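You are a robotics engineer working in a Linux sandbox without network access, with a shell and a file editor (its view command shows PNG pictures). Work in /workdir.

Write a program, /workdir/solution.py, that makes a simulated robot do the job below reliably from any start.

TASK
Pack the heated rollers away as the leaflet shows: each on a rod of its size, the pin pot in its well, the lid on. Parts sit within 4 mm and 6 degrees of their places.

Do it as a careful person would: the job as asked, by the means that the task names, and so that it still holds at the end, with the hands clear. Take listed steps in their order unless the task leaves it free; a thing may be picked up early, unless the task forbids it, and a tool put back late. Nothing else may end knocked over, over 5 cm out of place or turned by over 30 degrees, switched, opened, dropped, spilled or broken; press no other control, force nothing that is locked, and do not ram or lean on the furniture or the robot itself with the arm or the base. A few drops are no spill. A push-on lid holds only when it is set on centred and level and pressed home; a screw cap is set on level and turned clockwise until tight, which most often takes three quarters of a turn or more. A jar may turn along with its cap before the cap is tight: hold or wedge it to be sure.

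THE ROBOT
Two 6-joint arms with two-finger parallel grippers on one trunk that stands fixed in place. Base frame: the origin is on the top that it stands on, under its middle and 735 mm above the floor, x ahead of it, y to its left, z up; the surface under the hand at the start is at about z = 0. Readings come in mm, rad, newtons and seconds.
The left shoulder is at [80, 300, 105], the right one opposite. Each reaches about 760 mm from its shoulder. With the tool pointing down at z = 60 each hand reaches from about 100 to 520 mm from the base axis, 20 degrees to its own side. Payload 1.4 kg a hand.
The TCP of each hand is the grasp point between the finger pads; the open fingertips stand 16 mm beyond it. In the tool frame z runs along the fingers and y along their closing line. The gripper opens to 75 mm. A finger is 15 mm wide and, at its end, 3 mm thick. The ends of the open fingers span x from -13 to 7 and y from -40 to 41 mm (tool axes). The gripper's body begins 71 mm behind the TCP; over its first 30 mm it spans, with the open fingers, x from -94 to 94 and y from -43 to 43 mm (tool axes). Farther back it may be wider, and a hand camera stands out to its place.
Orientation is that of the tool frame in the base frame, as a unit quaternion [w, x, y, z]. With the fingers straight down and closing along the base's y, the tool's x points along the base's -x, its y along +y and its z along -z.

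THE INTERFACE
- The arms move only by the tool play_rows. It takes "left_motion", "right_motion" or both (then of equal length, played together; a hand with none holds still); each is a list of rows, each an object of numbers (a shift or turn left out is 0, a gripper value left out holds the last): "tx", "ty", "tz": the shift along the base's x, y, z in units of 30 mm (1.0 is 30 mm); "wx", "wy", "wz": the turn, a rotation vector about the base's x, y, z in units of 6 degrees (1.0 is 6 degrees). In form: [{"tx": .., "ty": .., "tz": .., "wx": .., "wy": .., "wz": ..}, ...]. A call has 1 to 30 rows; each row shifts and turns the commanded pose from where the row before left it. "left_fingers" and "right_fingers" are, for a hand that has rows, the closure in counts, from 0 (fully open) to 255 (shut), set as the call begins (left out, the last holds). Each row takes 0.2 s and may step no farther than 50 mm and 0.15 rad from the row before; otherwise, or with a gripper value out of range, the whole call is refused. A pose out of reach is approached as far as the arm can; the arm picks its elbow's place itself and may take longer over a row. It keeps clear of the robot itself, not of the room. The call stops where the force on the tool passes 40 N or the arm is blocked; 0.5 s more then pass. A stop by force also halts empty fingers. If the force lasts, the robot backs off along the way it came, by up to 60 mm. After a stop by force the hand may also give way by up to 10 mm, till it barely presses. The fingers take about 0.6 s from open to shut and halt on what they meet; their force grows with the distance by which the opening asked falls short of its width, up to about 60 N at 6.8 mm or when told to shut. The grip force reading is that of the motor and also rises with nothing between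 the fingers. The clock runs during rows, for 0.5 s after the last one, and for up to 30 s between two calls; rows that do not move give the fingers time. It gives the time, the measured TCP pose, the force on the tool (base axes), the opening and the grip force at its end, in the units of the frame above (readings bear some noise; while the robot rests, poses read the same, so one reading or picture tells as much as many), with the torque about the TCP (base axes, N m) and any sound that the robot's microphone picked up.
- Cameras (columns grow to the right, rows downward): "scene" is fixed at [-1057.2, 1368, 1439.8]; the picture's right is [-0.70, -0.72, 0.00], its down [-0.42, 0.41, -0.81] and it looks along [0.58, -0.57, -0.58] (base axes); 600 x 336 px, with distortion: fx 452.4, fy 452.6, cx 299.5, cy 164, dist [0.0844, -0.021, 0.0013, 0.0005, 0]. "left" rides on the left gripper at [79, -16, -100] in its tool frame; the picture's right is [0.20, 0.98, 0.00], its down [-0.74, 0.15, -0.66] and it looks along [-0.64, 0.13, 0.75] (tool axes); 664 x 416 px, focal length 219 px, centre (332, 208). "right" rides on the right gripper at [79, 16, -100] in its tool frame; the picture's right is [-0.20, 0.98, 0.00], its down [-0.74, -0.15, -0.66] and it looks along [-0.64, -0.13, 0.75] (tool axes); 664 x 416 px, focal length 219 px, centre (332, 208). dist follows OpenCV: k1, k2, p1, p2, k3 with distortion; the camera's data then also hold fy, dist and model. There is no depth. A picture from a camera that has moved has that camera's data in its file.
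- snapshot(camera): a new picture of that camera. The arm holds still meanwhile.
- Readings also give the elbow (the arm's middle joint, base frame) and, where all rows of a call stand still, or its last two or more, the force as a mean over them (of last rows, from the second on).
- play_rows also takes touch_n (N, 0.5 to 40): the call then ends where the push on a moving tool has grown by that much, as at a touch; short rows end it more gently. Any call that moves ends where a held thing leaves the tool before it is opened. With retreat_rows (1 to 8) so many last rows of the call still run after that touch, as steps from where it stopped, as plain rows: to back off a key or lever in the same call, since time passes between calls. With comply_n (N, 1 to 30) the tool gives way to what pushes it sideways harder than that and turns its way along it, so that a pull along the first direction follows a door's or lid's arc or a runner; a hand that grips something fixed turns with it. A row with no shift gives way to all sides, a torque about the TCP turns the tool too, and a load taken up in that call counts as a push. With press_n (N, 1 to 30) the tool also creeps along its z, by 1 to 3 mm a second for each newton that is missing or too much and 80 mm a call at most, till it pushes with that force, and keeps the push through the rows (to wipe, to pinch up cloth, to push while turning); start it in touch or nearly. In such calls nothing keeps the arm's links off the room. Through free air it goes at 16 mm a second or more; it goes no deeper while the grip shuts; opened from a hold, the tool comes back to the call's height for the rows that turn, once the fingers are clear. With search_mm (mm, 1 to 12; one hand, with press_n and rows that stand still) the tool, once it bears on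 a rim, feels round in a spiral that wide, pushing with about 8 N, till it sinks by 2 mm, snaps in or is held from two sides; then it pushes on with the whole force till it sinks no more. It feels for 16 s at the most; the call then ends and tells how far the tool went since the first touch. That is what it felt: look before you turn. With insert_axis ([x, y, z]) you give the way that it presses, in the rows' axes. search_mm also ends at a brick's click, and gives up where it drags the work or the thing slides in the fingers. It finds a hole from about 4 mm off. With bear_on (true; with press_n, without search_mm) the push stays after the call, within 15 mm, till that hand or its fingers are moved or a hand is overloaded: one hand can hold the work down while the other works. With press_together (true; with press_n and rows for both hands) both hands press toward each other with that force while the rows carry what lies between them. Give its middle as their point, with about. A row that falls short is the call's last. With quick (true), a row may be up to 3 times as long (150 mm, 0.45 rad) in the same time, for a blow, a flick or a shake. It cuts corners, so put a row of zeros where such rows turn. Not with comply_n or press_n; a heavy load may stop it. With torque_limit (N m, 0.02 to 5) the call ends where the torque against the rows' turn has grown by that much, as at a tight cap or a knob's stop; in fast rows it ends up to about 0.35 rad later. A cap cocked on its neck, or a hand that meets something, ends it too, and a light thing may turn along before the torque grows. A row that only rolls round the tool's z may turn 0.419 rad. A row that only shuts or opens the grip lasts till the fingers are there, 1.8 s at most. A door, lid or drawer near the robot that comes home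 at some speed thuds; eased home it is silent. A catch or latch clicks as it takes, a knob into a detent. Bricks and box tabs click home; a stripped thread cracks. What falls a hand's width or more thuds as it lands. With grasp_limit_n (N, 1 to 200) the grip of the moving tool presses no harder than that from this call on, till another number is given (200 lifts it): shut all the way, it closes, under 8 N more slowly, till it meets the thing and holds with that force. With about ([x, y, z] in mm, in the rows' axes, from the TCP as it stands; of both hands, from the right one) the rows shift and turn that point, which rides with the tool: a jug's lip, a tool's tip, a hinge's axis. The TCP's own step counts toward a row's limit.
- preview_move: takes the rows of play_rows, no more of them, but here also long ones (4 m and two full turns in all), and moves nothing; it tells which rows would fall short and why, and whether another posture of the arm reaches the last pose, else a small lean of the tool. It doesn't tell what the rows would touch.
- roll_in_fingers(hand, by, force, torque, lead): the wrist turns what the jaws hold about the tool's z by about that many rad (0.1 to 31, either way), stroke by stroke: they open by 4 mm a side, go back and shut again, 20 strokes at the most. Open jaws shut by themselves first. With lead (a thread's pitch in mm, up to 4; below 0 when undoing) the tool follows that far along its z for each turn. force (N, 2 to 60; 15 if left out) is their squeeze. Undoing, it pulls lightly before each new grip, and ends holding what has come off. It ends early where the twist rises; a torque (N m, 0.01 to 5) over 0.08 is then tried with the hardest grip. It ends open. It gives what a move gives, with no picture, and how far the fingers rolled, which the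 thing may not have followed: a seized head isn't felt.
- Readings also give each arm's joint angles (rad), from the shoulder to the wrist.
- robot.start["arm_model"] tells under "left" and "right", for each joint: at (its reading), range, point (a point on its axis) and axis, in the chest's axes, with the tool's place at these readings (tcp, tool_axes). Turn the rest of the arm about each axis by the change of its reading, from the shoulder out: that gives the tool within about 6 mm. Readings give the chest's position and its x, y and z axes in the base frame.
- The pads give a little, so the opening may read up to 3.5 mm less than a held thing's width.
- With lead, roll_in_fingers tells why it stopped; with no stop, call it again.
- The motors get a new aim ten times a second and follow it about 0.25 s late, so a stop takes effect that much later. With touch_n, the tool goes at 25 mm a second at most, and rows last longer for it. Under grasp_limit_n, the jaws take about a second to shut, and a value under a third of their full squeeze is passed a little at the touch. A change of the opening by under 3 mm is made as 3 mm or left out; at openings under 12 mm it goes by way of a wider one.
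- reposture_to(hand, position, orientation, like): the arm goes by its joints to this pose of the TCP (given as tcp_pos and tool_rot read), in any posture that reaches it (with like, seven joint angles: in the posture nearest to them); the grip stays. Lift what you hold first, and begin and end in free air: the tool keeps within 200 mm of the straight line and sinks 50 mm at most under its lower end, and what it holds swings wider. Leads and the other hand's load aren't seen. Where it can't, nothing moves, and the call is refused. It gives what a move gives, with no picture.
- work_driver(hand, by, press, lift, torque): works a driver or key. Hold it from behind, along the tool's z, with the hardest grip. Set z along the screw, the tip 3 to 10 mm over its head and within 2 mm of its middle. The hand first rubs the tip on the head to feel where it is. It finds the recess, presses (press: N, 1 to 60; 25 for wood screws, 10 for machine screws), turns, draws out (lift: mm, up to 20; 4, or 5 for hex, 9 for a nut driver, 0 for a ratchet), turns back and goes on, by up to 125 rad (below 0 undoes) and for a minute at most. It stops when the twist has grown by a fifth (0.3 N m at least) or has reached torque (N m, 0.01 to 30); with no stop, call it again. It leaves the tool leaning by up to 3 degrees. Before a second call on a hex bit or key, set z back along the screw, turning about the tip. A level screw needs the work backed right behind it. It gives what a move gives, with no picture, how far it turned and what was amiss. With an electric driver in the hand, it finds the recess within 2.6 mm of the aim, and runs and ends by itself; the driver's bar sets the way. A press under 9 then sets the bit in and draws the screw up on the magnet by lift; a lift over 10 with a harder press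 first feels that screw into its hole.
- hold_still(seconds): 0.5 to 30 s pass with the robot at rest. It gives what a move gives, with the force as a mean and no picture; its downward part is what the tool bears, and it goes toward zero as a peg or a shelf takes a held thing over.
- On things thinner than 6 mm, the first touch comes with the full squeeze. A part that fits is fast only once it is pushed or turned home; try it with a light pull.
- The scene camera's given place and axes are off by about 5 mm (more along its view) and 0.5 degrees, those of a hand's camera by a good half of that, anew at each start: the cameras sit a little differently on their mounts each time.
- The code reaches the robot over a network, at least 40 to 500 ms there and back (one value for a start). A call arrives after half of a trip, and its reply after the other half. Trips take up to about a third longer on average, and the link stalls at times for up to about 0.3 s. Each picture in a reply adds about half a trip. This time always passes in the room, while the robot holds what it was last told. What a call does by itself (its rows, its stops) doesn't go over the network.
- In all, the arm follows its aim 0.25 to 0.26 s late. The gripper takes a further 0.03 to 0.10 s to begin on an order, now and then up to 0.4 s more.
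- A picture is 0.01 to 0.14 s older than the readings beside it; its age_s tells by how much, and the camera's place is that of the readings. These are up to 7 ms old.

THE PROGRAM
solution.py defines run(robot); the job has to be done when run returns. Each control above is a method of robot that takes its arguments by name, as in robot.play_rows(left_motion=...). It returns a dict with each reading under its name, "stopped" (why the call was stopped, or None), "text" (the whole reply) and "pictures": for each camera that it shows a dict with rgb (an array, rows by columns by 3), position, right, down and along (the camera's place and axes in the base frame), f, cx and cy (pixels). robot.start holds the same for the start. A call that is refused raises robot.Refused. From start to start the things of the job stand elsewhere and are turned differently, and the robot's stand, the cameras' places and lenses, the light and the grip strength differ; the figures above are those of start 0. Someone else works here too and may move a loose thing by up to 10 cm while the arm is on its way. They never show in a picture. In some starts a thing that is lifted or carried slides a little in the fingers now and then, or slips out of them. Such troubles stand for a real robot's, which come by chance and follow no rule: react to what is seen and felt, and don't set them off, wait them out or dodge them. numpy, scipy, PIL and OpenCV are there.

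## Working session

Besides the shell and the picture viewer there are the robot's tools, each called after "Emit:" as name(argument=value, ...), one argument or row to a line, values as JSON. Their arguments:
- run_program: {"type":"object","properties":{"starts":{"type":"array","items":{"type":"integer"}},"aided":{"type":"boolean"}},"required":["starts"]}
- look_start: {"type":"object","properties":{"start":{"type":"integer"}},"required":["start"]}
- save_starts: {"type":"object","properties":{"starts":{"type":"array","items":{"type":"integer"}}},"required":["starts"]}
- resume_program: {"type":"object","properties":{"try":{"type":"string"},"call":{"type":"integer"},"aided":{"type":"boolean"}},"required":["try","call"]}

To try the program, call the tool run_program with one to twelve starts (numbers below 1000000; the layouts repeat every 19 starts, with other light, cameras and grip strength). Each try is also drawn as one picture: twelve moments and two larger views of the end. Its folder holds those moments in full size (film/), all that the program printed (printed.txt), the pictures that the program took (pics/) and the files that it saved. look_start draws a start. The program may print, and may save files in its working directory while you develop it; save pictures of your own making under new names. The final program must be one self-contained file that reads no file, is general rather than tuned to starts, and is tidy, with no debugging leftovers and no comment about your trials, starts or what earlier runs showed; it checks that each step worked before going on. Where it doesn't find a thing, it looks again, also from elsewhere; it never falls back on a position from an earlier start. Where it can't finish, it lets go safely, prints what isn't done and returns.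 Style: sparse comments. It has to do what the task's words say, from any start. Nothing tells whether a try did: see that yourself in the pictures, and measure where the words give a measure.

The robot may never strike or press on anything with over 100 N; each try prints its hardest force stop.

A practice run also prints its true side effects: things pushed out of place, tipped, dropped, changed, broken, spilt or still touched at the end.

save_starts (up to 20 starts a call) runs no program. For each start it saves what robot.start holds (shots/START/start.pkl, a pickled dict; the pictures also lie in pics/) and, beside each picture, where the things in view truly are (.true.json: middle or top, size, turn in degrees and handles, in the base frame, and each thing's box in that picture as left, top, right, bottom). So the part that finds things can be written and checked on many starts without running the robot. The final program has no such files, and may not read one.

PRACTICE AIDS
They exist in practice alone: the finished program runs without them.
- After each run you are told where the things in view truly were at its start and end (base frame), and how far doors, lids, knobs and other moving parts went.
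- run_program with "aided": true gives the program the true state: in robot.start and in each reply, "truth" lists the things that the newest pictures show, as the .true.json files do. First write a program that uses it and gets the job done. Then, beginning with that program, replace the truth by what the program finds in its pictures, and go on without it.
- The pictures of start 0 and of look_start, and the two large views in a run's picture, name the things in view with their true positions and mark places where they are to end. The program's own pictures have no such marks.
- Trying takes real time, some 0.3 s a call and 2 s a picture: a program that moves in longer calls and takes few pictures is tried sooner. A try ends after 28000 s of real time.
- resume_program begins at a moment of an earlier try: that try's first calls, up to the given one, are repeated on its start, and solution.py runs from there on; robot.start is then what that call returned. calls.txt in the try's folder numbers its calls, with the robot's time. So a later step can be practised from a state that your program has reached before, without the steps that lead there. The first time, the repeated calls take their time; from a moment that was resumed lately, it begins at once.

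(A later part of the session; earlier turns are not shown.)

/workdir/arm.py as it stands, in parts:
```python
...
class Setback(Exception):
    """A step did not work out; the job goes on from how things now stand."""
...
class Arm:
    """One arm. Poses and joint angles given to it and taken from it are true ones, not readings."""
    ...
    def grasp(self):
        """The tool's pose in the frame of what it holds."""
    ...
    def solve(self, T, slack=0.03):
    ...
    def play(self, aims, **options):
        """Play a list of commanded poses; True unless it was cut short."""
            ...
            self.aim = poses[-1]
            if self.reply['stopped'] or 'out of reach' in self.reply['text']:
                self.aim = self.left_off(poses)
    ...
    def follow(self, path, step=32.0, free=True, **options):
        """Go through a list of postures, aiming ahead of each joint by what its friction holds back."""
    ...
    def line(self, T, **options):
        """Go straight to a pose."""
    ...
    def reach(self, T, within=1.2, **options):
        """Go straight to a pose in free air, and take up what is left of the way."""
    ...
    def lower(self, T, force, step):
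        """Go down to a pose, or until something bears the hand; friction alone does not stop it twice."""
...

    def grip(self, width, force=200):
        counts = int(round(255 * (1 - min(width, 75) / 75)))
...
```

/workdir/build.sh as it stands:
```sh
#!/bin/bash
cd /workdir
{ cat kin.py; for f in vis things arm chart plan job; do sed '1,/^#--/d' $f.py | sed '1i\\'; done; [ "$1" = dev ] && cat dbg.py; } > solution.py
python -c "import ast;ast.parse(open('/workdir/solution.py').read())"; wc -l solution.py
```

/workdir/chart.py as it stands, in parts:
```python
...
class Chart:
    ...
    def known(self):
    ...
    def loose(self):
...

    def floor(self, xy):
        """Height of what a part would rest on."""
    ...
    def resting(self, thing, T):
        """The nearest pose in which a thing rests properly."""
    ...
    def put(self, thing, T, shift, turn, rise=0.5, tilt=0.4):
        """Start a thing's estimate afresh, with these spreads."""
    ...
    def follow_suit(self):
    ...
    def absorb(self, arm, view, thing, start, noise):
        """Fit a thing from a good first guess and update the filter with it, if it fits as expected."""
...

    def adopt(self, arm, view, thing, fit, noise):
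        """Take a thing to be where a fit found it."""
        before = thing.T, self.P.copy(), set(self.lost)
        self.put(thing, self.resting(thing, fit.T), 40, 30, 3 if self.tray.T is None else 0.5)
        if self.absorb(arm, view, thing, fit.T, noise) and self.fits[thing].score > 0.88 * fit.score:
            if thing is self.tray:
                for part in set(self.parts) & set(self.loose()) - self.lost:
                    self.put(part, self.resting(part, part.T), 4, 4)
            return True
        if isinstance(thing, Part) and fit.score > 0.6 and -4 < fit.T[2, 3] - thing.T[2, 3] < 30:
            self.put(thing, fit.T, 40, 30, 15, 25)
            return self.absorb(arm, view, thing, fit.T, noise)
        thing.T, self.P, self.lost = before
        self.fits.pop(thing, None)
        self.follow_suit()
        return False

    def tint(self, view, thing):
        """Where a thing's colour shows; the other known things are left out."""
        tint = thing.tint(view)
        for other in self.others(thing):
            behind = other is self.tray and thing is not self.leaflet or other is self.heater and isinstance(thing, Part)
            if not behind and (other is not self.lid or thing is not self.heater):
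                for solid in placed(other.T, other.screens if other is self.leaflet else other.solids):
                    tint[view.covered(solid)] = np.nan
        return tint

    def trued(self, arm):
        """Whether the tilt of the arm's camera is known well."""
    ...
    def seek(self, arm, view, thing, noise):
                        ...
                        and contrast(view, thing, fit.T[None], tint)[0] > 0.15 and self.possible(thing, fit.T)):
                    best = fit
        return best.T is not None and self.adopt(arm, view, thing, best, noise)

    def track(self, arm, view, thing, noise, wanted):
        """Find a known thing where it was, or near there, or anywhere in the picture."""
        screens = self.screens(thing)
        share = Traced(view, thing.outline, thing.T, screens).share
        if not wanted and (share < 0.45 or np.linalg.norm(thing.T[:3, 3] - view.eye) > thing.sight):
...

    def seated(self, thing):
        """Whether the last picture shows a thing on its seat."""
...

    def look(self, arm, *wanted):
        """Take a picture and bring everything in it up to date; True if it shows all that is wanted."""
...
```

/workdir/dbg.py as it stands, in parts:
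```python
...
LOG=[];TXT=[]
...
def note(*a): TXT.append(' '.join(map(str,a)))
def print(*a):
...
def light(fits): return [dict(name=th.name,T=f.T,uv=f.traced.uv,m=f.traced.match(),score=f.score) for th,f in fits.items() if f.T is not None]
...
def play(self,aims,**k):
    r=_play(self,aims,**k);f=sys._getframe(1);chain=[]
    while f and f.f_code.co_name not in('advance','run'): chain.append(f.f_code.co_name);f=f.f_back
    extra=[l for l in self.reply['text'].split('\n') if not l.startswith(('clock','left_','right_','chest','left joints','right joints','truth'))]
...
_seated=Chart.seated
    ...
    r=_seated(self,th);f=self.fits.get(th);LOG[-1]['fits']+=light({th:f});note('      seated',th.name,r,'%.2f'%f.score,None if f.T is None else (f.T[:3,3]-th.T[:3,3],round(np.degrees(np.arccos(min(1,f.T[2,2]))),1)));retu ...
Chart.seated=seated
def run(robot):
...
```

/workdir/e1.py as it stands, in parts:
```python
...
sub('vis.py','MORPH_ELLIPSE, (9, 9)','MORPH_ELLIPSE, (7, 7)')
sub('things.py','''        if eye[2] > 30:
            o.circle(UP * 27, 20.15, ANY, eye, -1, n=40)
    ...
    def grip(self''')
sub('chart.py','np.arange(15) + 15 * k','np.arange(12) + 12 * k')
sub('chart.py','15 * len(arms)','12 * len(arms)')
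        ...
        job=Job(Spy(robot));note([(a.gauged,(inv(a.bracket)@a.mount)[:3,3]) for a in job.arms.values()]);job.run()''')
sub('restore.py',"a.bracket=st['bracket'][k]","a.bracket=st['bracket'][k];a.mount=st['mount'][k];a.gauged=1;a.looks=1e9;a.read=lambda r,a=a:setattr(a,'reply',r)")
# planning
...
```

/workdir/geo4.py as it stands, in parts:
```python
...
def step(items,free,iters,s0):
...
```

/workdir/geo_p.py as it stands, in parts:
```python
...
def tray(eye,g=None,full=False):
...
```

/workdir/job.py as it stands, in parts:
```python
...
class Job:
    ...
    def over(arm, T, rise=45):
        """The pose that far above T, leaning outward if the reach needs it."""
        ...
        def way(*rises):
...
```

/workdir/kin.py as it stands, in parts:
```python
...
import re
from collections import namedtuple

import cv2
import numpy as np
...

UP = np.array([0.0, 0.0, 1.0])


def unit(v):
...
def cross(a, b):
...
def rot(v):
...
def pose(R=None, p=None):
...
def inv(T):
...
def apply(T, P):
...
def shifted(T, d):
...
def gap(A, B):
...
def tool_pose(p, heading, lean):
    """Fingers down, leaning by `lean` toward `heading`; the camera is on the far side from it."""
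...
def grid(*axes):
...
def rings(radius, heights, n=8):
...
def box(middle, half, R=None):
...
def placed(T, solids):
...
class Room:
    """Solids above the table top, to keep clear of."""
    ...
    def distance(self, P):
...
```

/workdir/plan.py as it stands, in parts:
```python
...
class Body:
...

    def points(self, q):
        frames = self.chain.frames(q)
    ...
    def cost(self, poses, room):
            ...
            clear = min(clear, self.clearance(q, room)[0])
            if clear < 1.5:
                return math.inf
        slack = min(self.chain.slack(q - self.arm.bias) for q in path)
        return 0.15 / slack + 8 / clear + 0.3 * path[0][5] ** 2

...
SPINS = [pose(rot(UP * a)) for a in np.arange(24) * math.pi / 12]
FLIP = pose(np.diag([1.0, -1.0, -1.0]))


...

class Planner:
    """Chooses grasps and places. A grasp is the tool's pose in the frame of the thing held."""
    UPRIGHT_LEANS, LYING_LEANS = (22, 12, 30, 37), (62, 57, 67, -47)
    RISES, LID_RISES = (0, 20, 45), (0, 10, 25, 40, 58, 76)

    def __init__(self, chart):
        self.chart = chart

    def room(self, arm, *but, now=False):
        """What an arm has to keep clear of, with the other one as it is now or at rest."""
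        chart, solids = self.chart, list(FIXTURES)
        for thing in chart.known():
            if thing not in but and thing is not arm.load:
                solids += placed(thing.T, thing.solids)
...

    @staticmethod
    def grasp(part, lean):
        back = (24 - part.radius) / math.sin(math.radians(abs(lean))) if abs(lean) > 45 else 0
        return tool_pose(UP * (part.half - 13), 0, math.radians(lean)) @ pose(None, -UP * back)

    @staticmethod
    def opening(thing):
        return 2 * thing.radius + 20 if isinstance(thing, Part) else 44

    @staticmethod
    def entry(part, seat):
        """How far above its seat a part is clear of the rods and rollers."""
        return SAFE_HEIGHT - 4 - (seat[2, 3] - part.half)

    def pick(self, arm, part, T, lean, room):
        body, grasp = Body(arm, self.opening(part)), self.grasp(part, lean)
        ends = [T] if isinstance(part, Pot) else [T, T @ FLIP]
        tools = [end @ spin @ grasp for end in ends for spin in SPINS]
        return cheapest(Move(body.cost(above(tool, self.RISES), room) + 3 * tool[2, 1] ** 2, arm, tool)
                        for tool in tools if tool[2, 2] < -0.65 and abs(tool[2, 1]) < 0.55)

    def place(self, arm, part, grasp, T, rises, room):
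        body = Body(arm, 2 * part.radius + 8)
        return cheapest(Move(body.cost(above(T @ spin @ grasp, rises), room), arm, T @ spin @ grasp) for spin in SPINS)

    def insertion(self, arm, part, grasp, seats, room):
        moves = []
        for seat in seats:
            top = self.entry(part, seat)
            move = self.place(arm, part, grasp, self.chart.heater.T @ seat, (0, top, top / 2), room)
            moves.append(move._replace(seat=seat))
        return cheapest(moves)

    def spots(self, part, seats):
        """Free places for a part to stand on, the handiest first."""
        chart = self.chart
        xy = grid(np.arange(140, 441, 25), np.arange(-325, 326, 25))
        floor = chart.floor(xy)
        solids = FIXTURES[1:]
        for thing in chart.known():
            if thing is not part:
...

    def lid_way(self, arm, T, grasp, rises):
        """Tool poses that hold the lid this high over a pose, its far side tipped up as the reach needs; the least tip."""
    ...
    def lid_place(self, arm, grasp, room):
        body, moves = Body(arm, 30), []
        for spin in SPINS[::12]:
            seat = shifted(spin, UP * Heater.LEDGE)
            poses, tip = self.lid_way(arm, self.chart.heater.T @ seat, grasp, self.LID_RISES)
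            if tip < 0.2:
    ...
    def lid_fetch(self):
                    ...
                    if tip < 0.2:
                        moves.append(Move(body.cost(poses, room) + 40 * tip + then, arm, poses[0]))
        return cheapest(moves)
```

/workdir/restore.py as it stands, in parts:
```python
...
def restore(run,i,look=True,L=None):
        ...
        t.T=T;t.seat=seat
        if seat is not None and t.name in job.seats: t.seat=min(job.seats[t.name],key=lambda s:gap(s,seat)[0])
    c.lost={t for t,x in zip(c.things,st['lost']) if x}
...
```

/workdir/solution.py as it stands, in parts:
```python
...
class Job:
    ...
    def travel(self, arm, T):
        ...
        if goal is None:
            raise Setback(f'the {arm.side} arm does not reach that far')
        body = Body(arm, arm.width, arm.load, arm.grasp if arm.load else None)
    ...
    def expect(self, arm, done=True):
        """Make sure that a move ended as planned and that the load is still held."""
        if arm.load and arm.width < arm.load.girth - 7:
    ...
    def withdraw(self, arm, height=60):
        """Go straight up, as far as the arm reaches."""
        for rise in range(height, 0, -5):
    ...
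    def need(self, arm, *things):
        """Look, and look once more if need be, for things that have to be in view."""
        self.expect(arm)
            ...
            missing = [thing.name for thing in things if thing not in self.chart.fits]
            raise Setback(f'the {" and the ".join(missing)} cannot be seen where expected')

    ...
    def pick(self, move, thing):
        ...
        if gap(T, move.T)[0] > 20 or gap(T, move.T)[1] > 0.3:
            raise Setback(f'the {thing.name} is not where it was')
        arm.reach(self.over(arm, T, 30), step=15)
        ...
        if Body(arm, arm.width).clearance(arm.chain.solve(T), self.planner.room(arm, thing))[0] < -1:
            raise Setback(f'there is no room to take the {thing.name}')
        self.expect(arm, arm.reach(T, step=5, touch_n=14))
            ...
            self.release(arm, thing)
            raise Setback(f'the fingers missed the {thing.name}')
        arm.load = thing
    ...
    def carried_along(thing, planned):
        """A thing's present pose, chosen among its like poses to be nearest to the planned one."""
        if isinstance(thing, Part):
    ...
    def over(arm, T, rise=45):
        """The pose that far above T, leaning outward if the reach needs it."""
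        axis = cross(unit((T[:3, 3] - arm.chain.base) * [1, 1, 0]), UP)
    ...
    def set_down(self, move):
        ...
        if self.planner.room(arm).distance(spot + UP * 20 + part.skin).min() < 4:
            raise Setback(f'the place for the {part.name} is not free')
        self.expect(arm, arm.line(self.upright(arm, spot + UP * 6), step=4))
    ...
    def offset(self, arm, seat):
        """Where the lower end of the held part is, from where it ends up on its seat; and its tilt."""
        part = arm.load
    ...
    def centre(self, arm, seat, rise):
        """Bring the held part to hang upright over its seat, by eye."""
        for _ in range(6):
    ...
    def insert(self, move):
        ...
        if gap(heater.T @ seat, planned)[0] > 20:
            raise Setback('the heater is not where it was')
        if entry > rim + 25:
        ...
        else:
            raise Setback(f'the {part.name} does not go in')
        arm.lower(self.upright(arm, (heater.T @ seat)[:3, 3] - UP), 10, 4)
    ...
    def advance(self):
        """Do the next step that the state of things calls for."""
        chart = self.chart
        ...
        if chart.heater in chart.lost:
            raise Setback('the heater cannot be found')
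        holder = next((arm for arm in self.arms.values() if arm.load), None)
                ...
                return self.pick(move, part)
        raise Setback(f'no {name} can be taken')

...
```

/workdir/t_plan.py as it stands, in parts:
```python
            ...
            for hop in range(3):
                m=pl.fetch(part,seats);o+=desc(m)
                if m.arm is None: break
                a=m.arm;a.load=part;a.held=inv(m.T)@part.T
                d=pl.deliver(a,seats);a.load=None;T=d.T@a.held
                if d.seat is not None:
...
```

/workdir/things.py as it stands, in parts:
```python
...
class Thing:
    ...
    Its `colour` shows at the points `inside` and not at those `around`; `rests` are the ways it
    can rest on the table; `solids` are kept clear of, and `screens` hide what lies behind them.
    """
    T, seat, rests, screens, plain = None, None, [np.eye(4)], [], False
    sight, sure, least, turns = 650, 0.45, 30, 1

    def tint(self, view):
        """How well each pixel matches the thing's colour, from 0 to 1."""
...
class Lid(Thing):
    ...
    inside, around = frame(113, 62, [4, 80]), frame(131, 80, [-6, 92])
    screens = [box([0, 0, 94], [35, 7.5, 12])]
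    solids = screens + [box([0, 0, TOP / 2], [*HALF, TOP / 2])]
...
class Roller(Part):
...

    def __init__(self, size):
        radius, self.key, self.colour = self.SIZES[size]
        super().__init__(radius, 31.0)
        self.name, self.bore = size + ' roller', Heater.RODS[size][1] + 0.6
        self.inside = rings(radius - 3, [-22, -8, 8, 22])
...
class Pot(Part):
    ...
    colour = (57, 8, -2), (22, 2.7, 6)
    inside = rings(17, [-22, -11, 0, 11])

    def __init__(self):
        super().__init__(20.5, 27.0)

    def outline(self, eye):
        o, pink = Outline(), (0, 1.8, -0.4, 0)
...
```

```bash
cd /workdir && cat >> t_d.py <<'E'
print('----')
T=part.T@SPINS[18]@pl.grasp(part,62);q=a.chain.solve(T);P=body.points(q);d=rooms[a].distance(P)-body.radii
print(T,[(body.hand[i],P[i],d[i]) for i in np.argsort(d)[:4]])
for t in c.things: print(t.name,t.T[:3,3],t in c.lost, Room(placed(t.T,t.solids)).distance(P).min())
E
python t_d.py | sed -n '/----/,$p'
```

```text
----
[[   0.08    1.      0.04  261.16]
 [   0.88   -0.09    0.47 -235.44]
 [   0.47   -0.     -0.88   28.01]
 [   0.      0.      0.      1.  ]] [(array([-13.44, -24.5 ,   7.  ,   1.5 ]), array([ 236.02, -241.83,   15.54]), np.float64(0.5190839864307861)), (array([-11.5, -24.5,  14.5,   1.5]), array([ 236.47, -236.61,    9.83]), np.float64(0.9541232790393224)), (array([ -2.5, -24.5,  14.5,   1.5]), array([ 237.16, -228.7 ,   14.05]), np.float64(1.6179466991877405)), (array([-17.97, -24.5 ,   0.  ,   1.5 ]), array([ 235.38, -249.09,   19.59]), np.float64(2.3575417024792356))]
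heater [359.9   26.93   0.56] False 132.41451049797257
large roller [336.68 111.32  76.01] False 314.8940948968906
large roller [398.44 105.91  75.6 ] False 326.16733947557805
medium roller [331.71  54.54  76.05] False 261.9771574438807
medium roller [393.47  49.13  75.63] False 275.4177333356445
small roller [327.17   2.74  76.08] False 214.42943311554933
small roller [ 263.24 -211.67   17.02] False 11.521286366217982
pin pot [ 352.06 -293.     30.48] False 40.897608023080515
lid [247.11 333.5    0.05] False 422.2041151226585
tray [ 347.93 -260.23    0.  ] False 2.019083986430786
leaflet [626.35  65.82   0.  ] False 261.80538507172173
```

```bash
cd /workdir && cat > e2.py <<'E'
from sub import *
# seats belong to the things
sub('things.py',"T, seat, rests, screens, plain = None, None, [np.eye(4)], [], False","T, seat, seats, rests, screens, plain = None, None, [], [np.eye(4)], [], False")
sub('things.py','''can rest on the table; `solids` are kept clear of, and `screens` hide what lies behind them.''','''can rest on the table, and `seats` its places in the heater's frame; `solids` are kept clear of,
    and `screens` hide what lies behind them.''')
sub('things.py','''    screens = [box([0, 0, 94]''','''    seats = [pose(rot(UP * a), UP * Heater.LEDGE) for a in (0, math.pi)]
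    screens = [box([0, 0, 94]''')
sub('things.py','''
    def __init__(self, size):
''','''    SEATS = {size: [pose(None, [x, y, 75.3]) for y in (31, -31)] for size, (x, _) in Heater.RODS.items()}

    def __init__(self, size):
''')
sub('things.py',"self.name, self.bore = size + ' roller', Heater.RODS[size][1] + 0.6","self.name, self.bore, self.seats = size + ' roller', Heater.RODS[size][1] + 0.6, self.SEATS[size]")
sub('things.py','''    inside = rings(17, [-22, -11, 0, 11])
''','''    inside, seats = rings(17, [-22, -11, 0, 11]), [pose(None, [*Heater.WELL, 70.6])]
''')
sub('things.py','''        super().__init__(20.5, 27.0)
''','''        super().__init__(20.5, 27.0)
        self.rests.append(self.rests[0] @ FLIP)
''')
sub('kin.py','UP = np.array([0.0, 0.0, 1.0])\n','UP = np.array([0.0, 0.0, 1.0])\nFLIP = np.diag([1.0, -1.0, -1.0, 1.0])\n')
sub('plan.py','FLIP = pose(np.diag([1.0, -1.0, -1.0]))\n','')

sub('chart.py','''    def floor(self, xy):''','''    def free_seats(self, thing):
        return [seat for seat in thing.seats if not any(other.seat is seat for other in self.things)]

    def seat_at(self, thing, T):
        """The free seat that a thing with this pose is on, or None."""
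        for seat in self.free_seats(thing) if self.heater not in self.lost else []:
            local = inv(self.heater.T @ seat) @ T
            upright = abs(local[2, 2]) if isinstance(thing, Roller) else local[2, 2]
            aligned = min(upright, local[0, 0]) if thing is self.lid else upright
            if np.linalg.norm(local[:3, 3]) < 4 and aligned > math.cos(0.09):
                return seat
        return None

    def floor(self, xy):''')
between('chart.py','    def adopt(','    def tint(','''    def adopt(self, arm, view, thing, fit, noise):
        """Take a thing to be where a fit found it: on a seat, at rest on the table, or propped up."""
        thing.seat = self.seat_at(thing, fit.T)
        if thing.seat is not None:
            self.fits[thing] = fit
            self.lost.discard(thing)
            self.follow_suit()
            return True
        before = thing.T, self.P.copy(), set(self.lost)
        rest = self.resting(thing, fit.T)
        self.put(thing, rest, 40, 30, 3 if self.tray.T is None else 0.5)
        if self.absorb(arm, view, thing, fit.T, noise) and self.fits[thing].score > 0.88 * fit.score:
            if thing is self.tray:
                for part in set(self.parts) & set(self.loose()) - self.lost:
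                    self.put(part, self.resting(part, part.T), 4, 4)
            return True
        if thing.seats and self.trued(arm) and fit.score > thing.sure + 0.15 and -4 < fit.T[2, 3] - rest[2, 3] < 110:
            self.put(thing, fit.T, 40, 30, 15, 25)
            if self.absorb(arm, view, thing, fit.T, noise):
                return True
        thing.T, self.P, self.lost = before
        self.fits.pop(thing, None)
        self.follow_suit()
        return False

''')
sub('chart.py','''                    best = fit
        return best.T''','''                    best = fit
        if thing.T is not None and self.heater not in self.lost:
            for seat in self.free_seats(thing):
                fit = hunt(view, thing.outline, self.heater.T @ seat, spread([3, 3, 12], [4, 4, 3]), screens)
                if fit.score > max(best.score - 0.05, thing.sure + 0.08) and fit.traced.share > 0.45:
                    best = fit
        return best.T''')
between('chart.py','    def seated(','    def look(','''    def seated(self, arm, thing):
        """Check in the last picture that a thing is on its seat; if not, it counts as loose again."""
        thing.seat = None
        fit = hunt(self.view, thing.outline, thing.T, spread([2, 2, 7], [3, 3, 2]), self.screens(thing))
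        if fit.score < thing.sure or not self.adopt(arm, self.view, thing, fit, 1):
            self.lost.add(thing)
        return thing.seat is not None

''')
between('dbg.py','def seated(','Chart.seated=','''def seated(self,arm,th):
    T=th.T;r=_seated(self,arm,th);f=self.fits.get(th)
    if f: LOG[-1]['fits']+=light({th:f})
    note('      seated',th.name,r,f and ('%.2f'%f.score,f.T[:3,3]-T[:3,3],round(float(np.degrees(np.arccos(min(1,f.T[2,2])))),1)));return r
''')
sub('restore.py',"if seat is not None and t.name in job.seats: t.seat=min(job.seats[t.name],key=lambda s:gap(s,seat)[0])","if seat is not None: t.seat=min(t.seats,key=lambda s:sum(gap(s,seat)))")

sub('plan.py','''            if clear < 1.5:''','''            if clear < -0.5:''')
sub('plan.py','8 / clear +','12 / (clear + 2) +')
between('plan.py','class Planner:','    def room(','''class Planner:
    """Chooses grasps and places. A grasp is the tool's pose in the frame of the thing held."""
    UPRIGHT_LEANS, LYING_LEANS, ODD_LEANS = (22, 12, 30, 37), (62, 57, -47), (0, -20, 50, 70, 90, -70, -90)
    RISES, LID_RISES = (0, 20, 45), (0, 10, 25, 40, 58, 76)

    def __init__(self, chart):
        self.chart, self.rng, self.whim = chart, np.random.default_rng(0), 0.0

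    def varied(self, move):
        """After setbacks the costs are shaken up, so that the same way is not tried over and over."""
        return move._replace(cost=move.cost + self.whim * self.rng.random())

''')
between('plan.py','    @staticmethod\n    def grasp(','    def lid_way(','''    @staticmethod
    def grasp(part, lean):
        """A grasp near a part's top end; one from the side stays far enough back to clear the table."""
        back = (24 - part.radius) / math.sin(math.radians(abs(lean))) if abs(lean) > 45 else 0
        along = part.half - 13 if abs(lean) < 80 else 0
        return tool_pose(UP * along, 0, math.radians(lean)) @ pose(None, -UP * back)

    @staticmethod
    def opening(thing):
        return thing.girth + (15 if isinstance(thing, Part) else 28)

    @staticmethod
    def entry(part, seat):
        """How far above its seat a part is clear of the rods and rollers."""
        return SAFE_HEIGHT - 4 - (seat[2, 3] - part.half)

    @staticmethod
    def turned(T):
        """The poses of a round part that look alike; a lying one's first has its x axis up."""
        if abs(T[2, 2]) < 0.9:
            y = unit(cross(T[:3, 2], UP))
            T = pose(np.column_stack([cross(y, T[:3, 2]), y, T[:3, 2]]), T[:3, 3])
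        return [T @ spin for spin in SPINS]

    def pick(self, arm, part, T, lean, room):
        body, grasp = Body(arm, self.opening(part)), self.grasp(part, lean)
        ends = [T] if isinstance(part, Pot) and lean not in self.ODD_LEANS else [T, T @ FLIP]
        tools = [like @ grasp for end in ends for like in self.turned(end)]
        return cheapest(self.varied(Move(body.cost(above(tool, self.RISES), room) + 3 * tool[2, 1] ** 2, arm, tool))
                        for tool in tools if tool[2, 2] < -0.65 and abs(tool[2, 1]) < 0.55)

    def place(self, arm, part, grasp, T, rises, room):
        body, tools = Body(arm, part.girth + 10), [like @ grasp for like in self.turned(T)]
        return cheapest(self.varied(Move(body.cost(above(tool, rises), room), arm, tool))
                        for tool in tools if tool[2, 2] < -0.2 and abs(tool[2, 1]) < 0.2)

    def insertion(self, arm, part, grasp, room):
        tilt, moves = math.degrees(math.acos(-grasp[2, 2])), []
        for seat in self.chart.free_seats(part) if tilt < 44 else []:
            top = self.entry(part, seat)
            move = self.place(arm, part, grasp, self.chart.heater.T @ seat, (0, top, top / 2), room)
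            moves.append(move._replace(seat=seat, cost=move.cost + ((math.copysign(tilt, -grasp[2, 0]) - 22) / 12) ** 2))
        return cheapest(moves)

    def spots(self, part, size):
        """Places on the table or the tray that are free this far around, the handiest first."""
        chart = self.chart
        xy = grid(np.arange(140, 441, 25), np.arange(-375, 376, 25))
        floor = chart.floor(xy)
        solids = FIXTURES[1:]
        for thing in chart.known():
            if thing is not part:
                solids += placed(thing.T, thing.solids[thing is chart.tray:])
        free = Room(solids).distance(np.column_stack([xy, floor + 8])) - size
        detour = sum(np.linalg.norm(xy - thing.T[:2, 3], axis=1) for thing in (part, chart.heater))
        cost = detour / 250 + 40 / np.maximum(free, 1)
        return [(cost[i], np.append(xy[i], floor[i])) for i in np.argsort(cost) if free[i] > 18 and floor[i] < Heater.PLATE]

    def standing(self, arm, part, grasp, rooms, memo):
        """The best spot to stand a part on, so that it can be taken from there to its seat."""
        if not memo:
            ways = [(self.insertion(a, part, self.grasp(part, lean), rooms[a]).cost, a, lean)
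                    for a in self.chart.arms for lean in self.UPRIGHT_LEANS]
            memo['ways'] = sorted((way for way in ways if way[0] < math.inf), key=lambda way: way[0])[:3]
            memo['spots'] = self.spots(part, part.radius) if memo['ways'] else []
        moves = []
        for k, (cost, spot) in enumerate(memo['spots']):
            T = pose(None, spot + UP * part.half)
            down = self.place(arm, part, grasp, T, self.RISES, rooms[arm])
            if down.cost < math.inf:
                if k not in memo:
                    memo[k] = min(c + self.pick(a, part, T, lean, rooms[a]).cost for c, a, lean in memo['ways'])
                if memo[k] < math.inf:
                    moves.append(down._replace(cost=down.cost + memo[k] + cost))
            if len(moves) == 12:
                break
        return cheapest(moves)

    def lying(self, arm, part, grasp, rooms):
        """The best way to lay a part down, so that it can be taken by its end and stood up."""
        moves = []
        for cost, spot in self.spots(part, part.half + 15)[:40]:
            for spin in SPINS[::2]:
                T = shifted(spin @ part.rests[1], spot + UP * 4)
                down = self.place(arm, part, grasp, T, self.RISES, rooms[arm])
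                if down.cost < math.inf:
                    again = min(self.pick(a, part, T, self.LYING_LEANS[0], rooms[a]).cost for a in self.chart.arms)
                    moves += [down._replace(cost=down.cost + again + cost + 10)] if again < math.inf else []
            if len(moves) > 12:
                break
        return cheapest(moves)

    def onward(self, arm, part, grasp, rooms, memo, lay):
        """Where an arm best takes a part: onto a seat, or to a spot for a better grasp."""
        move = self.insertion(arm, part, grasp, rooms[arm])
        if move.cost > 4 + self.whim:
            move = cheapest([move, self.standing(arm, part, grasp, rooms, memo)])
        return self.lying(arm, part, grasp, rooms) if lay and move.cost == math.inf else move

    def fetch(self, part):
        """The best way to pick a part up; odd grasps only where the usual ones lead nowhere."""
        arms, memo, best = self.chart.arms, {}, NO_MOVE
        rooms = {arm: self.room(arm, part) for arm in arms}
        for leans in (self.UPRIGHT_LEANS + self.LYING_LEANS, self.ODD_LEANS):
            picks = [self.pick(arm, part, part.T, lean, rooms[arm]) for arm in arms for lean in leans]
            for move in sorted(picks, key=lambda move: move.cost):
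                if move.cost + 0.5 < best.cost:
                    grasp = self.by_top(part, inv(part.T) @ move.T)
                    lay = leans is self.ODD_LEANS and best.cost == math.inf
                    then = self.onward(move.arm, part, grasp, rooms, memo, lay)
                    best = cheapest([best, move._replace(cost=move.cost + then.cost + 1.5 * (grasp[2, 0] > 0.1))])
            if best.cost < math.inf:
                break
        return best

    @staticmethod
    def by_top(part, grasp):
        """A grasp with the end that is held as a roller's top, turned to close along y."""
        if grasp[2, 3] < 0 and isinstance(part, Roller):
            grasp = FLIP @ grasp
        return pose(rot(UP * math.atan2(grasp[0, 1], grasp[1, 1]))) @ grasp

    def deliver(self, arm):
        rooms = {a: self.room(a, arm.load) for a in self.chart.arms}
        return self.onward(arm, arm.load, self.by_top(arm.load, arm.grasp), rooms, {}, True)

''')
sub('plan.py','''        for spin in SPINS[::12]:
            seat = shifted(spin, UP * Heater.LEDGE)
''','''        for seat in Lid.seats:
''')
sub('plan.py',"moves.append(Move(body.cost(poses, room) + 40 * tip + then, arm, poses[0]))","moves.append(self.varied(Move(body.cost(poses, room) + 40 * tip + then, arm, poses[0])))")
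sub('t_plan.py','pl.fetch(part,seats)','pl.fetch(part)');sub('t_plan.py','pl.deliver(a,seats)','pl.deliver(a)')
E
python e2.py; python t_plan.py 0 3 7 9 13 17; python -c "
from plan import *
print(tool_pose([0,0,0],0,0.4).round(2))"
```

```text
0 lar:l30/2.3 lar:r-33/8.2>(165,100)l22/1.6 med:r30/5.8>(165,50)l22/1.8 med:l22/2.0 sma:r30/2.7 sma:r43/8.7>(165,50)l22/1.8 pin:r22/2.3 lid l5/6.0 21s
3 lar:r22/1.8 lar:r-33/8.6>(390,50)r22/1.9 med:r22/1.9 med:r22/1.9 sma:r30/2.5 sma:r43/8.8>(240,-125)l22/1.9 pin:l30/2.7 lid l10/4.6 12s
7 lar:r30/2.3 lar:r-33/8.5>(190,0)l22/1.6 med:r22/1.9 med:r30/2.2 sma:r22/1.8 sma:r-33/7.8>(190,0)l22/1.9 pin:r22/1.9 lid l15/5.6 14s
9 lar:r22/1.7 lar:r-33/9.1>(440,-50)r22/1.6 med:r22/1.9 med:r22/1.9 sma:r22/1.8 sma:r-33/7.6>(290,-200)r22/1.9 pin:r22/1.9 lid l20/4.4 9s
13 lar:r22/1.7 lar:r-33/9.1>(165,-100)l22/1.6 med:r22/1.7 med:r22/1.7 sma:r22/1.8 sma:r-33/7.7>(290,-275)r22/1.9 pin:r30/2.7 lid l20/5.2 8s
17 lar:r22/1.8 lar:r-33/8.8>(140,-100)r22/1.8 med:r22/1.9 med:r22/2.0 sma:r22/1.8 sma:r-33/7.6>(290,-225)r22/1.8 pin:r22/1.9 lid l20/4.7 8s
[[-0.92  0.    0.39  0.  ]
 [ 0.    1.    0.    0.  ]
 [-0.39  0.   -0.92  0.  ]
 [ 0.    0.    0.    1.  ]]
```

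```bash
cd /workdir && cat > job.py <<'E'
from plan import *
#--

# ---------------------------------------------------------------- the job

# Places to look from: side, bearing (degrees, outward), distance from the arm's foot, height, lean.
FIRST_VIEWS = [('left', -35, 230, 195, 12), ('left', -35, 330, 215, 20), ('left', 25, 220, 195, 10),
               ('right', -50, 300, 210, 20), ('right', -15, 190, 190, 8)]
MORE_VIEWS = [(side, bearing, *stance) for side in ('left', 'right') for bearing in (-72, -45, -15, 20, 55)
              for stance in ((200, 190, 8), (370, 205, 22))]
GRIP_N = {'pin pot': 18, 'lid': 45}


class Job:
    def __init__(self, robot):
        self.robot, self.arms = robot, {side: Arm(robot, side) for side in ('left', 'right')}
        self.chart = Chart(list(self.arms.values()))
        self.planner = Planner(self.chart)
        self.setbacks, self.sought, self.taken_from = 0, set(), None

    # Moving about

    def travel(self, arm, T):
        goal = arm.solve(T, 0.0)
        if goal is None:
            raise Setback(f'the {arm.side} arm does not reach that far')
        self.expect(arm, arm.follow(Body.of(arm).route(goal, self.planner.room(arm, now=True))))

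    def expect(self, arm, done=True):
        """Make sure that a move ended as planned and that the load is still held."""
        why = arm.reply['stopped'] or 'out of reach'
        if arm.load and not done:
            arm.pause(1)
        if arm.load and arm.width < arm.load.girth - 7:
            thing, arm.load = arm.load, None
            thing.T = self.chart.resting(thing, arm.tool @ arm.held)
            self.chart.lost.add(thing)
            raise Setback(f'the {thing.name} has slipped out of the fingers')
        if not done:
            raise Setback(f'the {arm.side} arm was stopped: {why}')

    @staticmethod
    def over(arm, T, rise=45):
        """The pose that far above T, leaning outward if the reach needs it."""
        axis = cross(unit((T[:3, 3] - arm.chain.base) * [1, 1, 0]), UP)
        for tip in np.arange(0, 0.5, 0.03):
            high = twisted(T, np.concatenate([UP * rise, axis * tip]), T[:3, 3])
            if arm.solve(high, 0.05) is not None:
                break
        return high

    @staticmethod
    def withdraw(arm, height):
        """Go straight up, as far as the arm reaches."""
        for rise in range(height, 0, -5):
            if arm.solve(shifted(arm.tool, UP * rise)) is not None:
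                return arm.line(shifted(arm.tool, UP * rise), step=12)
        return True

    def rest(self, arm):
        T = arm.stance(*Arm.REST)
        if gap(arm.tool, T)[0] > 25:
            self.travel(arm, T)

    def take_turn(self, arm):
        for other in self.arms.values():
            if other is not arm:
                self.rest(other)

    # Looking

    def need(self, arm, *things):
        """Look, and look once more if need be, for things that have to be in view."""
        self.expect(arm)
        if not (self.chart.look(arm, *things) or self.chart.look(arm, *things)):
            missing = [thing.name for thing in things if thing not in self.chart.fits]
            arm.pause(0.4)
            self.expect(arm)
            raise Setback(f'the {" and the ".join(missing)} cannot be seen where expected')

    def look_from(self, side, *stance):
        arm = self.arms[side]
        self.take_turn(arm)
        self.travel(arm, arm.stance(*stance))
        self.chart.look(arm)

    def survey(self):
        for arm in self.arms.values():
            arm.line(twisted(arm.tool, np.array([-20, 0, 70, 0, -0.35, 0]), arm.tool[:3, 3]))
        for view in FIRST_VIEWS:
            self.attempt(self.look_from, *view)

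    def search(self, needed):
        """Look from more and more places for what is lost; for things not needed yet, in one round only."""
        chart, views = self.chart, list(MORE_VIEWS)
        while True:
            lost = [thing for thing in chart.things if thing in chart.lost and (thing.T is None or not thing.plain)]
            self.sought &= set(lost)
            lost = [thing for thing in lost if thing in needed or thing not in self.sought]
            if not lost or not views:
                break
            if lost[0].T is not None:
                views.sort(key=lambda view: gap(self.arms[view[0]].stance(*view[1:]), lost[0].T)[0])
            self.attempt(self.look_from, *views.pop(0))
        self.sought |= set(lost)

    def confirm(self, arm, *things):
        """Look whether things sit on their seats."""
        self.need(arm, self.chart.heater)
        astray = [thing.name for thing in things if not self.chart.seated(arm, thing)]
        if astray:
            raise Setback(f'the {" and the ".join(astray)} cannot be seen to sit in place')

    def inspect(self):
        """Check from above that all parts are seated."""
        heater = self.chart.heater.T[:3, 3]
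        arm = min(self.arms.values(), key=lambda arm: np.linalg.norm(heater - arm.chain.base))
        x, y, _ = heater - arm.chain.base
        self.take_turn(arm)
        self.travel(arm, arm.stance(math.degrees(math.atan2(y, x)) * arm.sign, np.clip(math.hypot(x, y), 200, 400), 185, 20))
        self.confirm(arm, *self.chart.parts)

    # Handling

    def pick(self, move, thing):
        arm, grasp, planned = move.arm, inv(thing.T) @ move.T, thing.T
        self.take_turn(arm)
        arm.grip(Planner.opening(thing))
        self.travel(arm, self.over(arm, move.T))
        for close in (False, True):
            self.need(arm, thing)
            T = self.carried_along(thing, planned) @ grasp
            if gap(T, move.T)[0] > 20 or gap(T, move.T)[1] > 0.3 or thing.seat is not None:
                raise Setback(f'the {thing.name} is not where it was')
            if arm.solve(T, 0) is None or Body.of(arm).clearance(arm.solve(T, 0), self.planner.room(arm, thing))[0] < -3:
                raise Setback(f'there is no room to take the {thing.name}')
            self.expect(arm, arm.reach(T, step=5, touch_n=14) if close else arm.reach(self.over(arm, T, 30), step=15))
        arm.held, self.taken_from = pinched(inv(arm.tool) @ thing.T), arm.tool
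        arm.grip(0, GRIP_N.get(thing.name, 25))
        if not -5 < arm.width - thing.girth < 4:
            self.release(arm, thing)
            raise Setback(f'the fingers missed the {thing.name}')
        arm.load = thing
        self.expect(arm, self.withdraw(arm, 40))
        self.need(arm, thing)

    @staticmethod
    def carried_along(thing, planned):
        """A thing's present pose, chosen among its like poses to be nearest to the planned one."""
        if isinstance(thing, Part):
            axis = thing.T[:3, 2] * math.copysign(1, thing.T[:3, 2] @ planned[:3, 2])
            return pose(steered(planned, axis)[:3, :3], thing.T[:3, 3])
        return min((thing.T @ spin for spin in SPINS[::12]), key=lambda T: gap(T, planned)[1])

    def release(self, arm, thing):
        arm.grip(max(thing.girth, arm.width) + 10)
        arm.load = None
        self.withdraw(arm, 45)

    @staticmethod
    def aligned(arm, place, axis=UP):
        """The tool pose that holds its part along an axis, with its middle at a place."""
        T = arm.tool @ arm.held
        return pose(steered(T, axis * math.copysign(1, T[:3, 2] @ axis))[:3, :3], place) @ arm.grasp

    def lay_off(self, arm, T):
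        """Lower the load until it rests, at about this tool pose, and let go."""
        thing = arm.load
        self.expect(arm, arm.line(shifted(T, UP * 6), step=4, touch_n=14) or True)
        arm.lower(shifted(T, -UP * 8), 5, 2)
        self.expect(arm)
        self.chart.put(thing, self.chart.resting(thing, arm.tool @ arm.held), 3, 1)
        self.release(arm, thing)
        self.need(arm, thing)

    def set_down(self, move):
        arm, part = move.arm, move.arm.load
        T = move.T @ inv(Planner.by_top(part, arm.grasp))
        self.take_turn(arm)
        self.travel(arm, shifted(move.T, UP * 45))
        self.need(arm, part)
        self.expect(arm, arm.reach(self.aligned(arm, T[:3, 3] + UP * 16, T[:3, 2]), step=10))
        self.need(arm, part)
        T = self.chart.resting(part, T)
        if self.planner.room(arm).distance(apply(T, part.skin) + UP * 12).min() < 4:
            raise Setback(f'the place for the {part.name} is not free')
        self.lay_off(arm, self.aligned(arm, T[:3, 3], T[:3, 2]))

    def put_back(self, arm):
        """Return the load to where it was taken from."""
        self.take_turn(arm)
        self.travel(arm, self.over(arm, self.taken_from, 60))
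        self.lay_off(arm, self.taken_from)

    def offset(self, arm, seat):
        """Where the lower end of the held part is, from where it ends up on its seat; and its tilt."""
        part = arm.load
        axis = top_end(part.T)
        return part.T[:3, 3] + (UP - axis) * part.half - (self.chart.heater.T @ seat)[:3, 3], math.acos(min(axis[2], 1))

    def centre(self, arm, seat, rise, within):
        """Bring the held part to hang upright over its seat, by eye."""
        for _ in range(6):
            goal = (self.chart.heater.T @ seat)[:3, 3]
            self.expect(arm, arm.line(self.aligned(arm, goal + UP * rise), step=10))
            self.need(arm, self.chart.heater, arm.load)
            away, tilt = self.offset(arm, seat)
            if math.hypot(*away[:2]) > 15:
                raise Setback('the heater is not where it was')
            if math.hypot(*away[:2]) < within and tilt < 0.03 * within:
                break

    def insert(self, move):
        arm, part, seat, heater = move.arm, move.arm.load, move.seat, self.chart.heater
        rim = (Heater.WELL_TOP if isinstance(part, Pot) else Heater.ROD_TOP) - (seat[2, 3] - part.half)
        entry, planned, held = Planner.entry(part, seat), heater.T @ seat, arm.held
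        self.take_turn(arm)
        self.travel(arm, self.over(arm, move.T, entry + 12))
        self.need(arm, heater, part)
        if gap(heater.T @ seat, planned)[0] > 20:
            raise Setback('the heater is not where it was')
        if abs(held[:3, 2] @ arm.held[:3, 2]) < math.cos(0.15):
            raise Setback(f'the {part.name} has turned in the fingers')
        if entry > rim + 25:
            self.centre(arm, seat, entry, 2.5)
        for _ in range(4):
            self.centre(arm, seat, rim + 5, 1)
            arm.line(self.aligned(arm, (heater.T @ seat)[:3, 3] + UP * (rim - 9)), step=2, free=False, touch_n=12)
            self.need(arm, heater, part)
            away, _ = self.offset(arm, seat)
            if away[2] < rim - 4 and math.hypot(*away[:2]) < 8:
                break
            self.expect(arm, self.withdraw(arm, 15))
        else:
            raise Setback(f'the {part.name} does not go in')
        arm.lower(self.aligned(arm, (heater.T @ seat)[:3, 3] - UP), 10, 4)
        self.expect(arm)
        part.seat = seat
        self.release(arm, part)
        self.confirm(arm, part)

    def cover(self, move):
        arm, lid, heater = move.arm, self.chart.lid, self.chart.heater
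        planned = heater.T

        def way(rise):
            return self.planner.lid_way(arm, heater.T @ move.seat, arm.grasp, [rise])[0][0]

        def look():
            self.need(arm, heater, lid)
            if gap(heater.T, planned)[0] > 20:
                raise Setback('the heater is not where it was')

        self.take_turn(arm)
        self.travel(arm, move.T)
        look()
        for rise in (76, 58, 40, 25):
            self.expect(arm, arm.line(way(rise), step=6, touch_n=14))
            look()
        for _ in range(5):
            self.expect(arm, arm.line(way(11), step=4))
            look()
            if np.abs(apply(lid.T, lid.skin) - apply(way(11) @ arm.held, lid.skin)).max() < 1.3:
                break
        arm.lower(shifted(way(0), -UP * 10), 12, 2)
        self.expect(arm)
        lid.seat = move.seat
        self.release(arm, lid)
        self.confirm(arm, lid)

    # The order of work

    def missing(self):
        return [thing for thing in self.chart.parts + [self.chart.lid] if thing.seat is None]

    def holder(self):
        return next((arm for arm in self.arms.values() if arm.load), None)

    def deliver(self, arm):
        self.search([self.chart.heater])
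        self.expect(arm)
        move = NO_MOVE
        if arm.load is self.chart.lid and self.chart.heater not in self.chart.lost:
            move = self.planner.lid_place(arm, arm.grasp, self.planner.room(arm))
        elif self.chart.heater not in self.chart.lost:
            move = self.planner.deliver(arm)
        if move.cost == math.inf:
            self.put_back(arm)
            raise Setback('there was no way to the heater')
        if arm.load is self.chart.lid:
            return self.cover(move)
        return self.set_down(move) if move.seat is None else self.insert(move)

    def advance(self):
        """Do the next step that the state of things calls for."""
        chart = self.chart
        if self.holder():
            return self.deliver(self.holder())
        # A part that will not be had is left for later.
        parts = [part for part in chart.parts if part.seat is None]
        name = parts[self.setbacks // 6 % len(parts)].name if parts else 'lid'
        alike = [thing for thing in self.missing() if thing.name == name]
        self.search([chart.heater] + (alike if set(alike) <= chart.lost else []))
        if chart.heater in chart.lost:
            raise Setback('the heater cannot be found')
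        if any(thing.seat is not None for thing in alike):
            return None
        if not parts:
            self.inspect()
        for thing in sorted((t for t in alike if t not in chart.lost), key=lambda thing: -abs(thing.T[2, 2])):
            move = self.planner.fetch(thing) if parts else self.planner.lid_fetch()
            if move.cost < math.inf:
                return self.pick(move, thing)
        chart.lost.update(alike)
        raise Setback(f'no {name} can be taken')

    def attempt(self, step, *args):
        """Try a step; after a setback, bring the hands up out of harm's way."""
        try:
            step(*args)
            return True
        except (Setback, self.robot.Refused, np.linalg.LinAlgError) as setback:
            print(f'Setback: {setback}.')
        for arm in self.arms.values():
            low = Body.of(arm).points(arm.joints)[:, 2].min()
            with suppress(Setback, self.robot.Refused):
                self.withdraw(arm, int(min(SAFE_HEIGHT - 5 - low, 80)))
        return False

    def finish(self):
        arm = self.holder()
        if arm and not self.attempt(self.put_back, arm) and arm.load:
            self.attempt(self.lay_off, arm, shifted(arm.tool, UP * (self.taken_from[2, 3] - arm.tool[2, 3])))
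        for arm in self.arms.values():
            self.attempt(self.rest, arm)
        if self.missing():
            print('Not put in place: ' + ', '.join(thing.name for thing in self.missing()) + '.')
        else:
            print('The rollers and the pin pot are packed and the lid is on.')

    def run(self):
        self.attempt(self.survey)
        fewest = len(self.missing())
        for _ in range(100):
            if not self.missing() or self.setbacks > 13:
                break
            self.setbacks += not self.attempt(self.advance)
            if len(self.missing()) < fewest:
                self.setbacks, fewest = 0, len(self.missing())
            self.planner.whim = min(max(self.setbacks - 1, 0), 4)
        self.finish()


def run(robot):
    Job(robot).run()
E
python - <<'E'
from sub import *
sub('job.py',"        self.expect(arm, arm.line(shifted(T, UP * 6), step=4, touch_n=14) or True)\n","        arm.line(shifted(T, UP * 6), step=4, touch_n=14)\n")
sub('kin.py','from collections import namedtuple\n','from collections import namedtuple\nfrom contextlib import suppress\n')
sub('plan.py','''    def points(self, q):''','''    @classmethod
    def of(cls, arm):
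        """The arm with the opening and the load that it has now."""
        return cls(arm, arm.width, arm.load, arm.grasp if arm.load else None)

    def points(self, q):''')
sub('arm.py','''    def grip(self''','''    def pause(self, seconds):
        self.play([self.aim] * round(seconds / 0.2))

    def grip(self''')
sub('dbg.py',"not in('advance','run')","not in('advance','run','attempt','deliver')")
E
cat > moved.py <<'E'
import pickle,sys,numpy as np
for run in sys.argv[1:]:
    L=pickle.load(open(run+'/log.pkl','rb'));last={}
    for i,l in enumerate(L):
        held=any(x is not None for x in l['state']['load'])
        for t in l['truth'] or []:
            if t['name'] in('roller tray','roller heater','roller leaflet') or t['name']=='roller heater lid' and 8 not in l['state']['load'] and l['state']['seat'][8] is None:
                v=np.array(t['centre']+[t['yaw']])
                if t['name'] in last and np.abs(v-last[t['name']][1]).max()>1.5: print(run,t['name'],'#%d..%d'%(last[t['name']][0],i),l['tag'],v-last[t['name']][1])
                last[t['name']]=(i,v)
E
./build.sh dev; python -m pyflakes solution.py 2>&1 | head; python moved.py runs/013_start7; python - <<'E'
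import pickle
L=pickle.load(open('/workdir/runs/013_start7/log.pkl','rb'));last=None
for i,l in enumerate(L):
    for t in l['truth']:
        if t['name']=='small hair roller' and t['centre'][2]<20:
            if t['centre']!=last: print(i,l['tag'],t['centre']);last=t['centre']
E
```

```text
1896 solution.py
python3.13: No module named pyflakes
0 survey [264.0, -210.0, 17.0]
17 pick [257.0, -211.0, 17.0]
```

Emit:
run_program(
  starts=[7],
  aided=true,
)

```text
start 7: the program ran to its end; ended at 568 s after 311 calls; force stops 0; side effects: none; picture: runs/014_start7/film.png
truly, at the start (base frame, mm): roller heater middle [351.0, 30.0, 48.0], turned -95.0 degrees; large hair roller middle [408.0, -194.0, 35.0], turned -90.0 degrees; large hair roller middle [276.0, -318.0, 22.0], turned -168.0 degrees; medium hair roller middle [406.0, -330.0, 35.0], turned -90.0 degrees; medium hair roller middle [334.0, -194.0, 35.0], turned -90.0 degrees; small hair roller middle [412.0, -262.0, 35.0], turned -90.0 degrees; small hair roller middle [264.0, -210.0, 17.0], turned -10.0 degrees; hair pin pot middle [344.0, -290.0, 31.0], turned -90.0 degrees; roller heater lid middle [237.0, 330.0, 53.0], turned -103.0 degrees; roller tray middle [338.0, -260.0, 8.0], turned -90.0 degrees; roller leaflet middle [622.0, 64.0, 133.0], turned -88.0 degrees
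truly, at the end (base frame, mm): roller heater middle [351.0, 30.0, 48.0], turned -95.0 degrees; large hair roller middle [327.0, 114.0, 75.0], turned -34.0 degrees; large hair roller middle [388.0, 109.0, 75.0], turned 148.0 degrees; medium hair roller middle [384.0, 51.0, 75.0], turned -30.0 degrees; medium hair roller middle [322.0, 57.0, 75.0], turned -40.0 degrees; small hair roller middle [318.0, 5.0, 75.0], turned -16.0 degrees; small hair roller middle [380.0, 0.0, 75.0], turned -132.0 degrees; hair pin pot middle [344.0, -51.0, 71.0], turned -48.0 degrees; roller heater lid middle [351.0, 30.0, 89.0], turned 86.0 degrees; roller tray middle [338.0, -260.0, 8.0], turned -90.0 degrees
#108 The rollers and the pin pot are packed and the lid is on.
```

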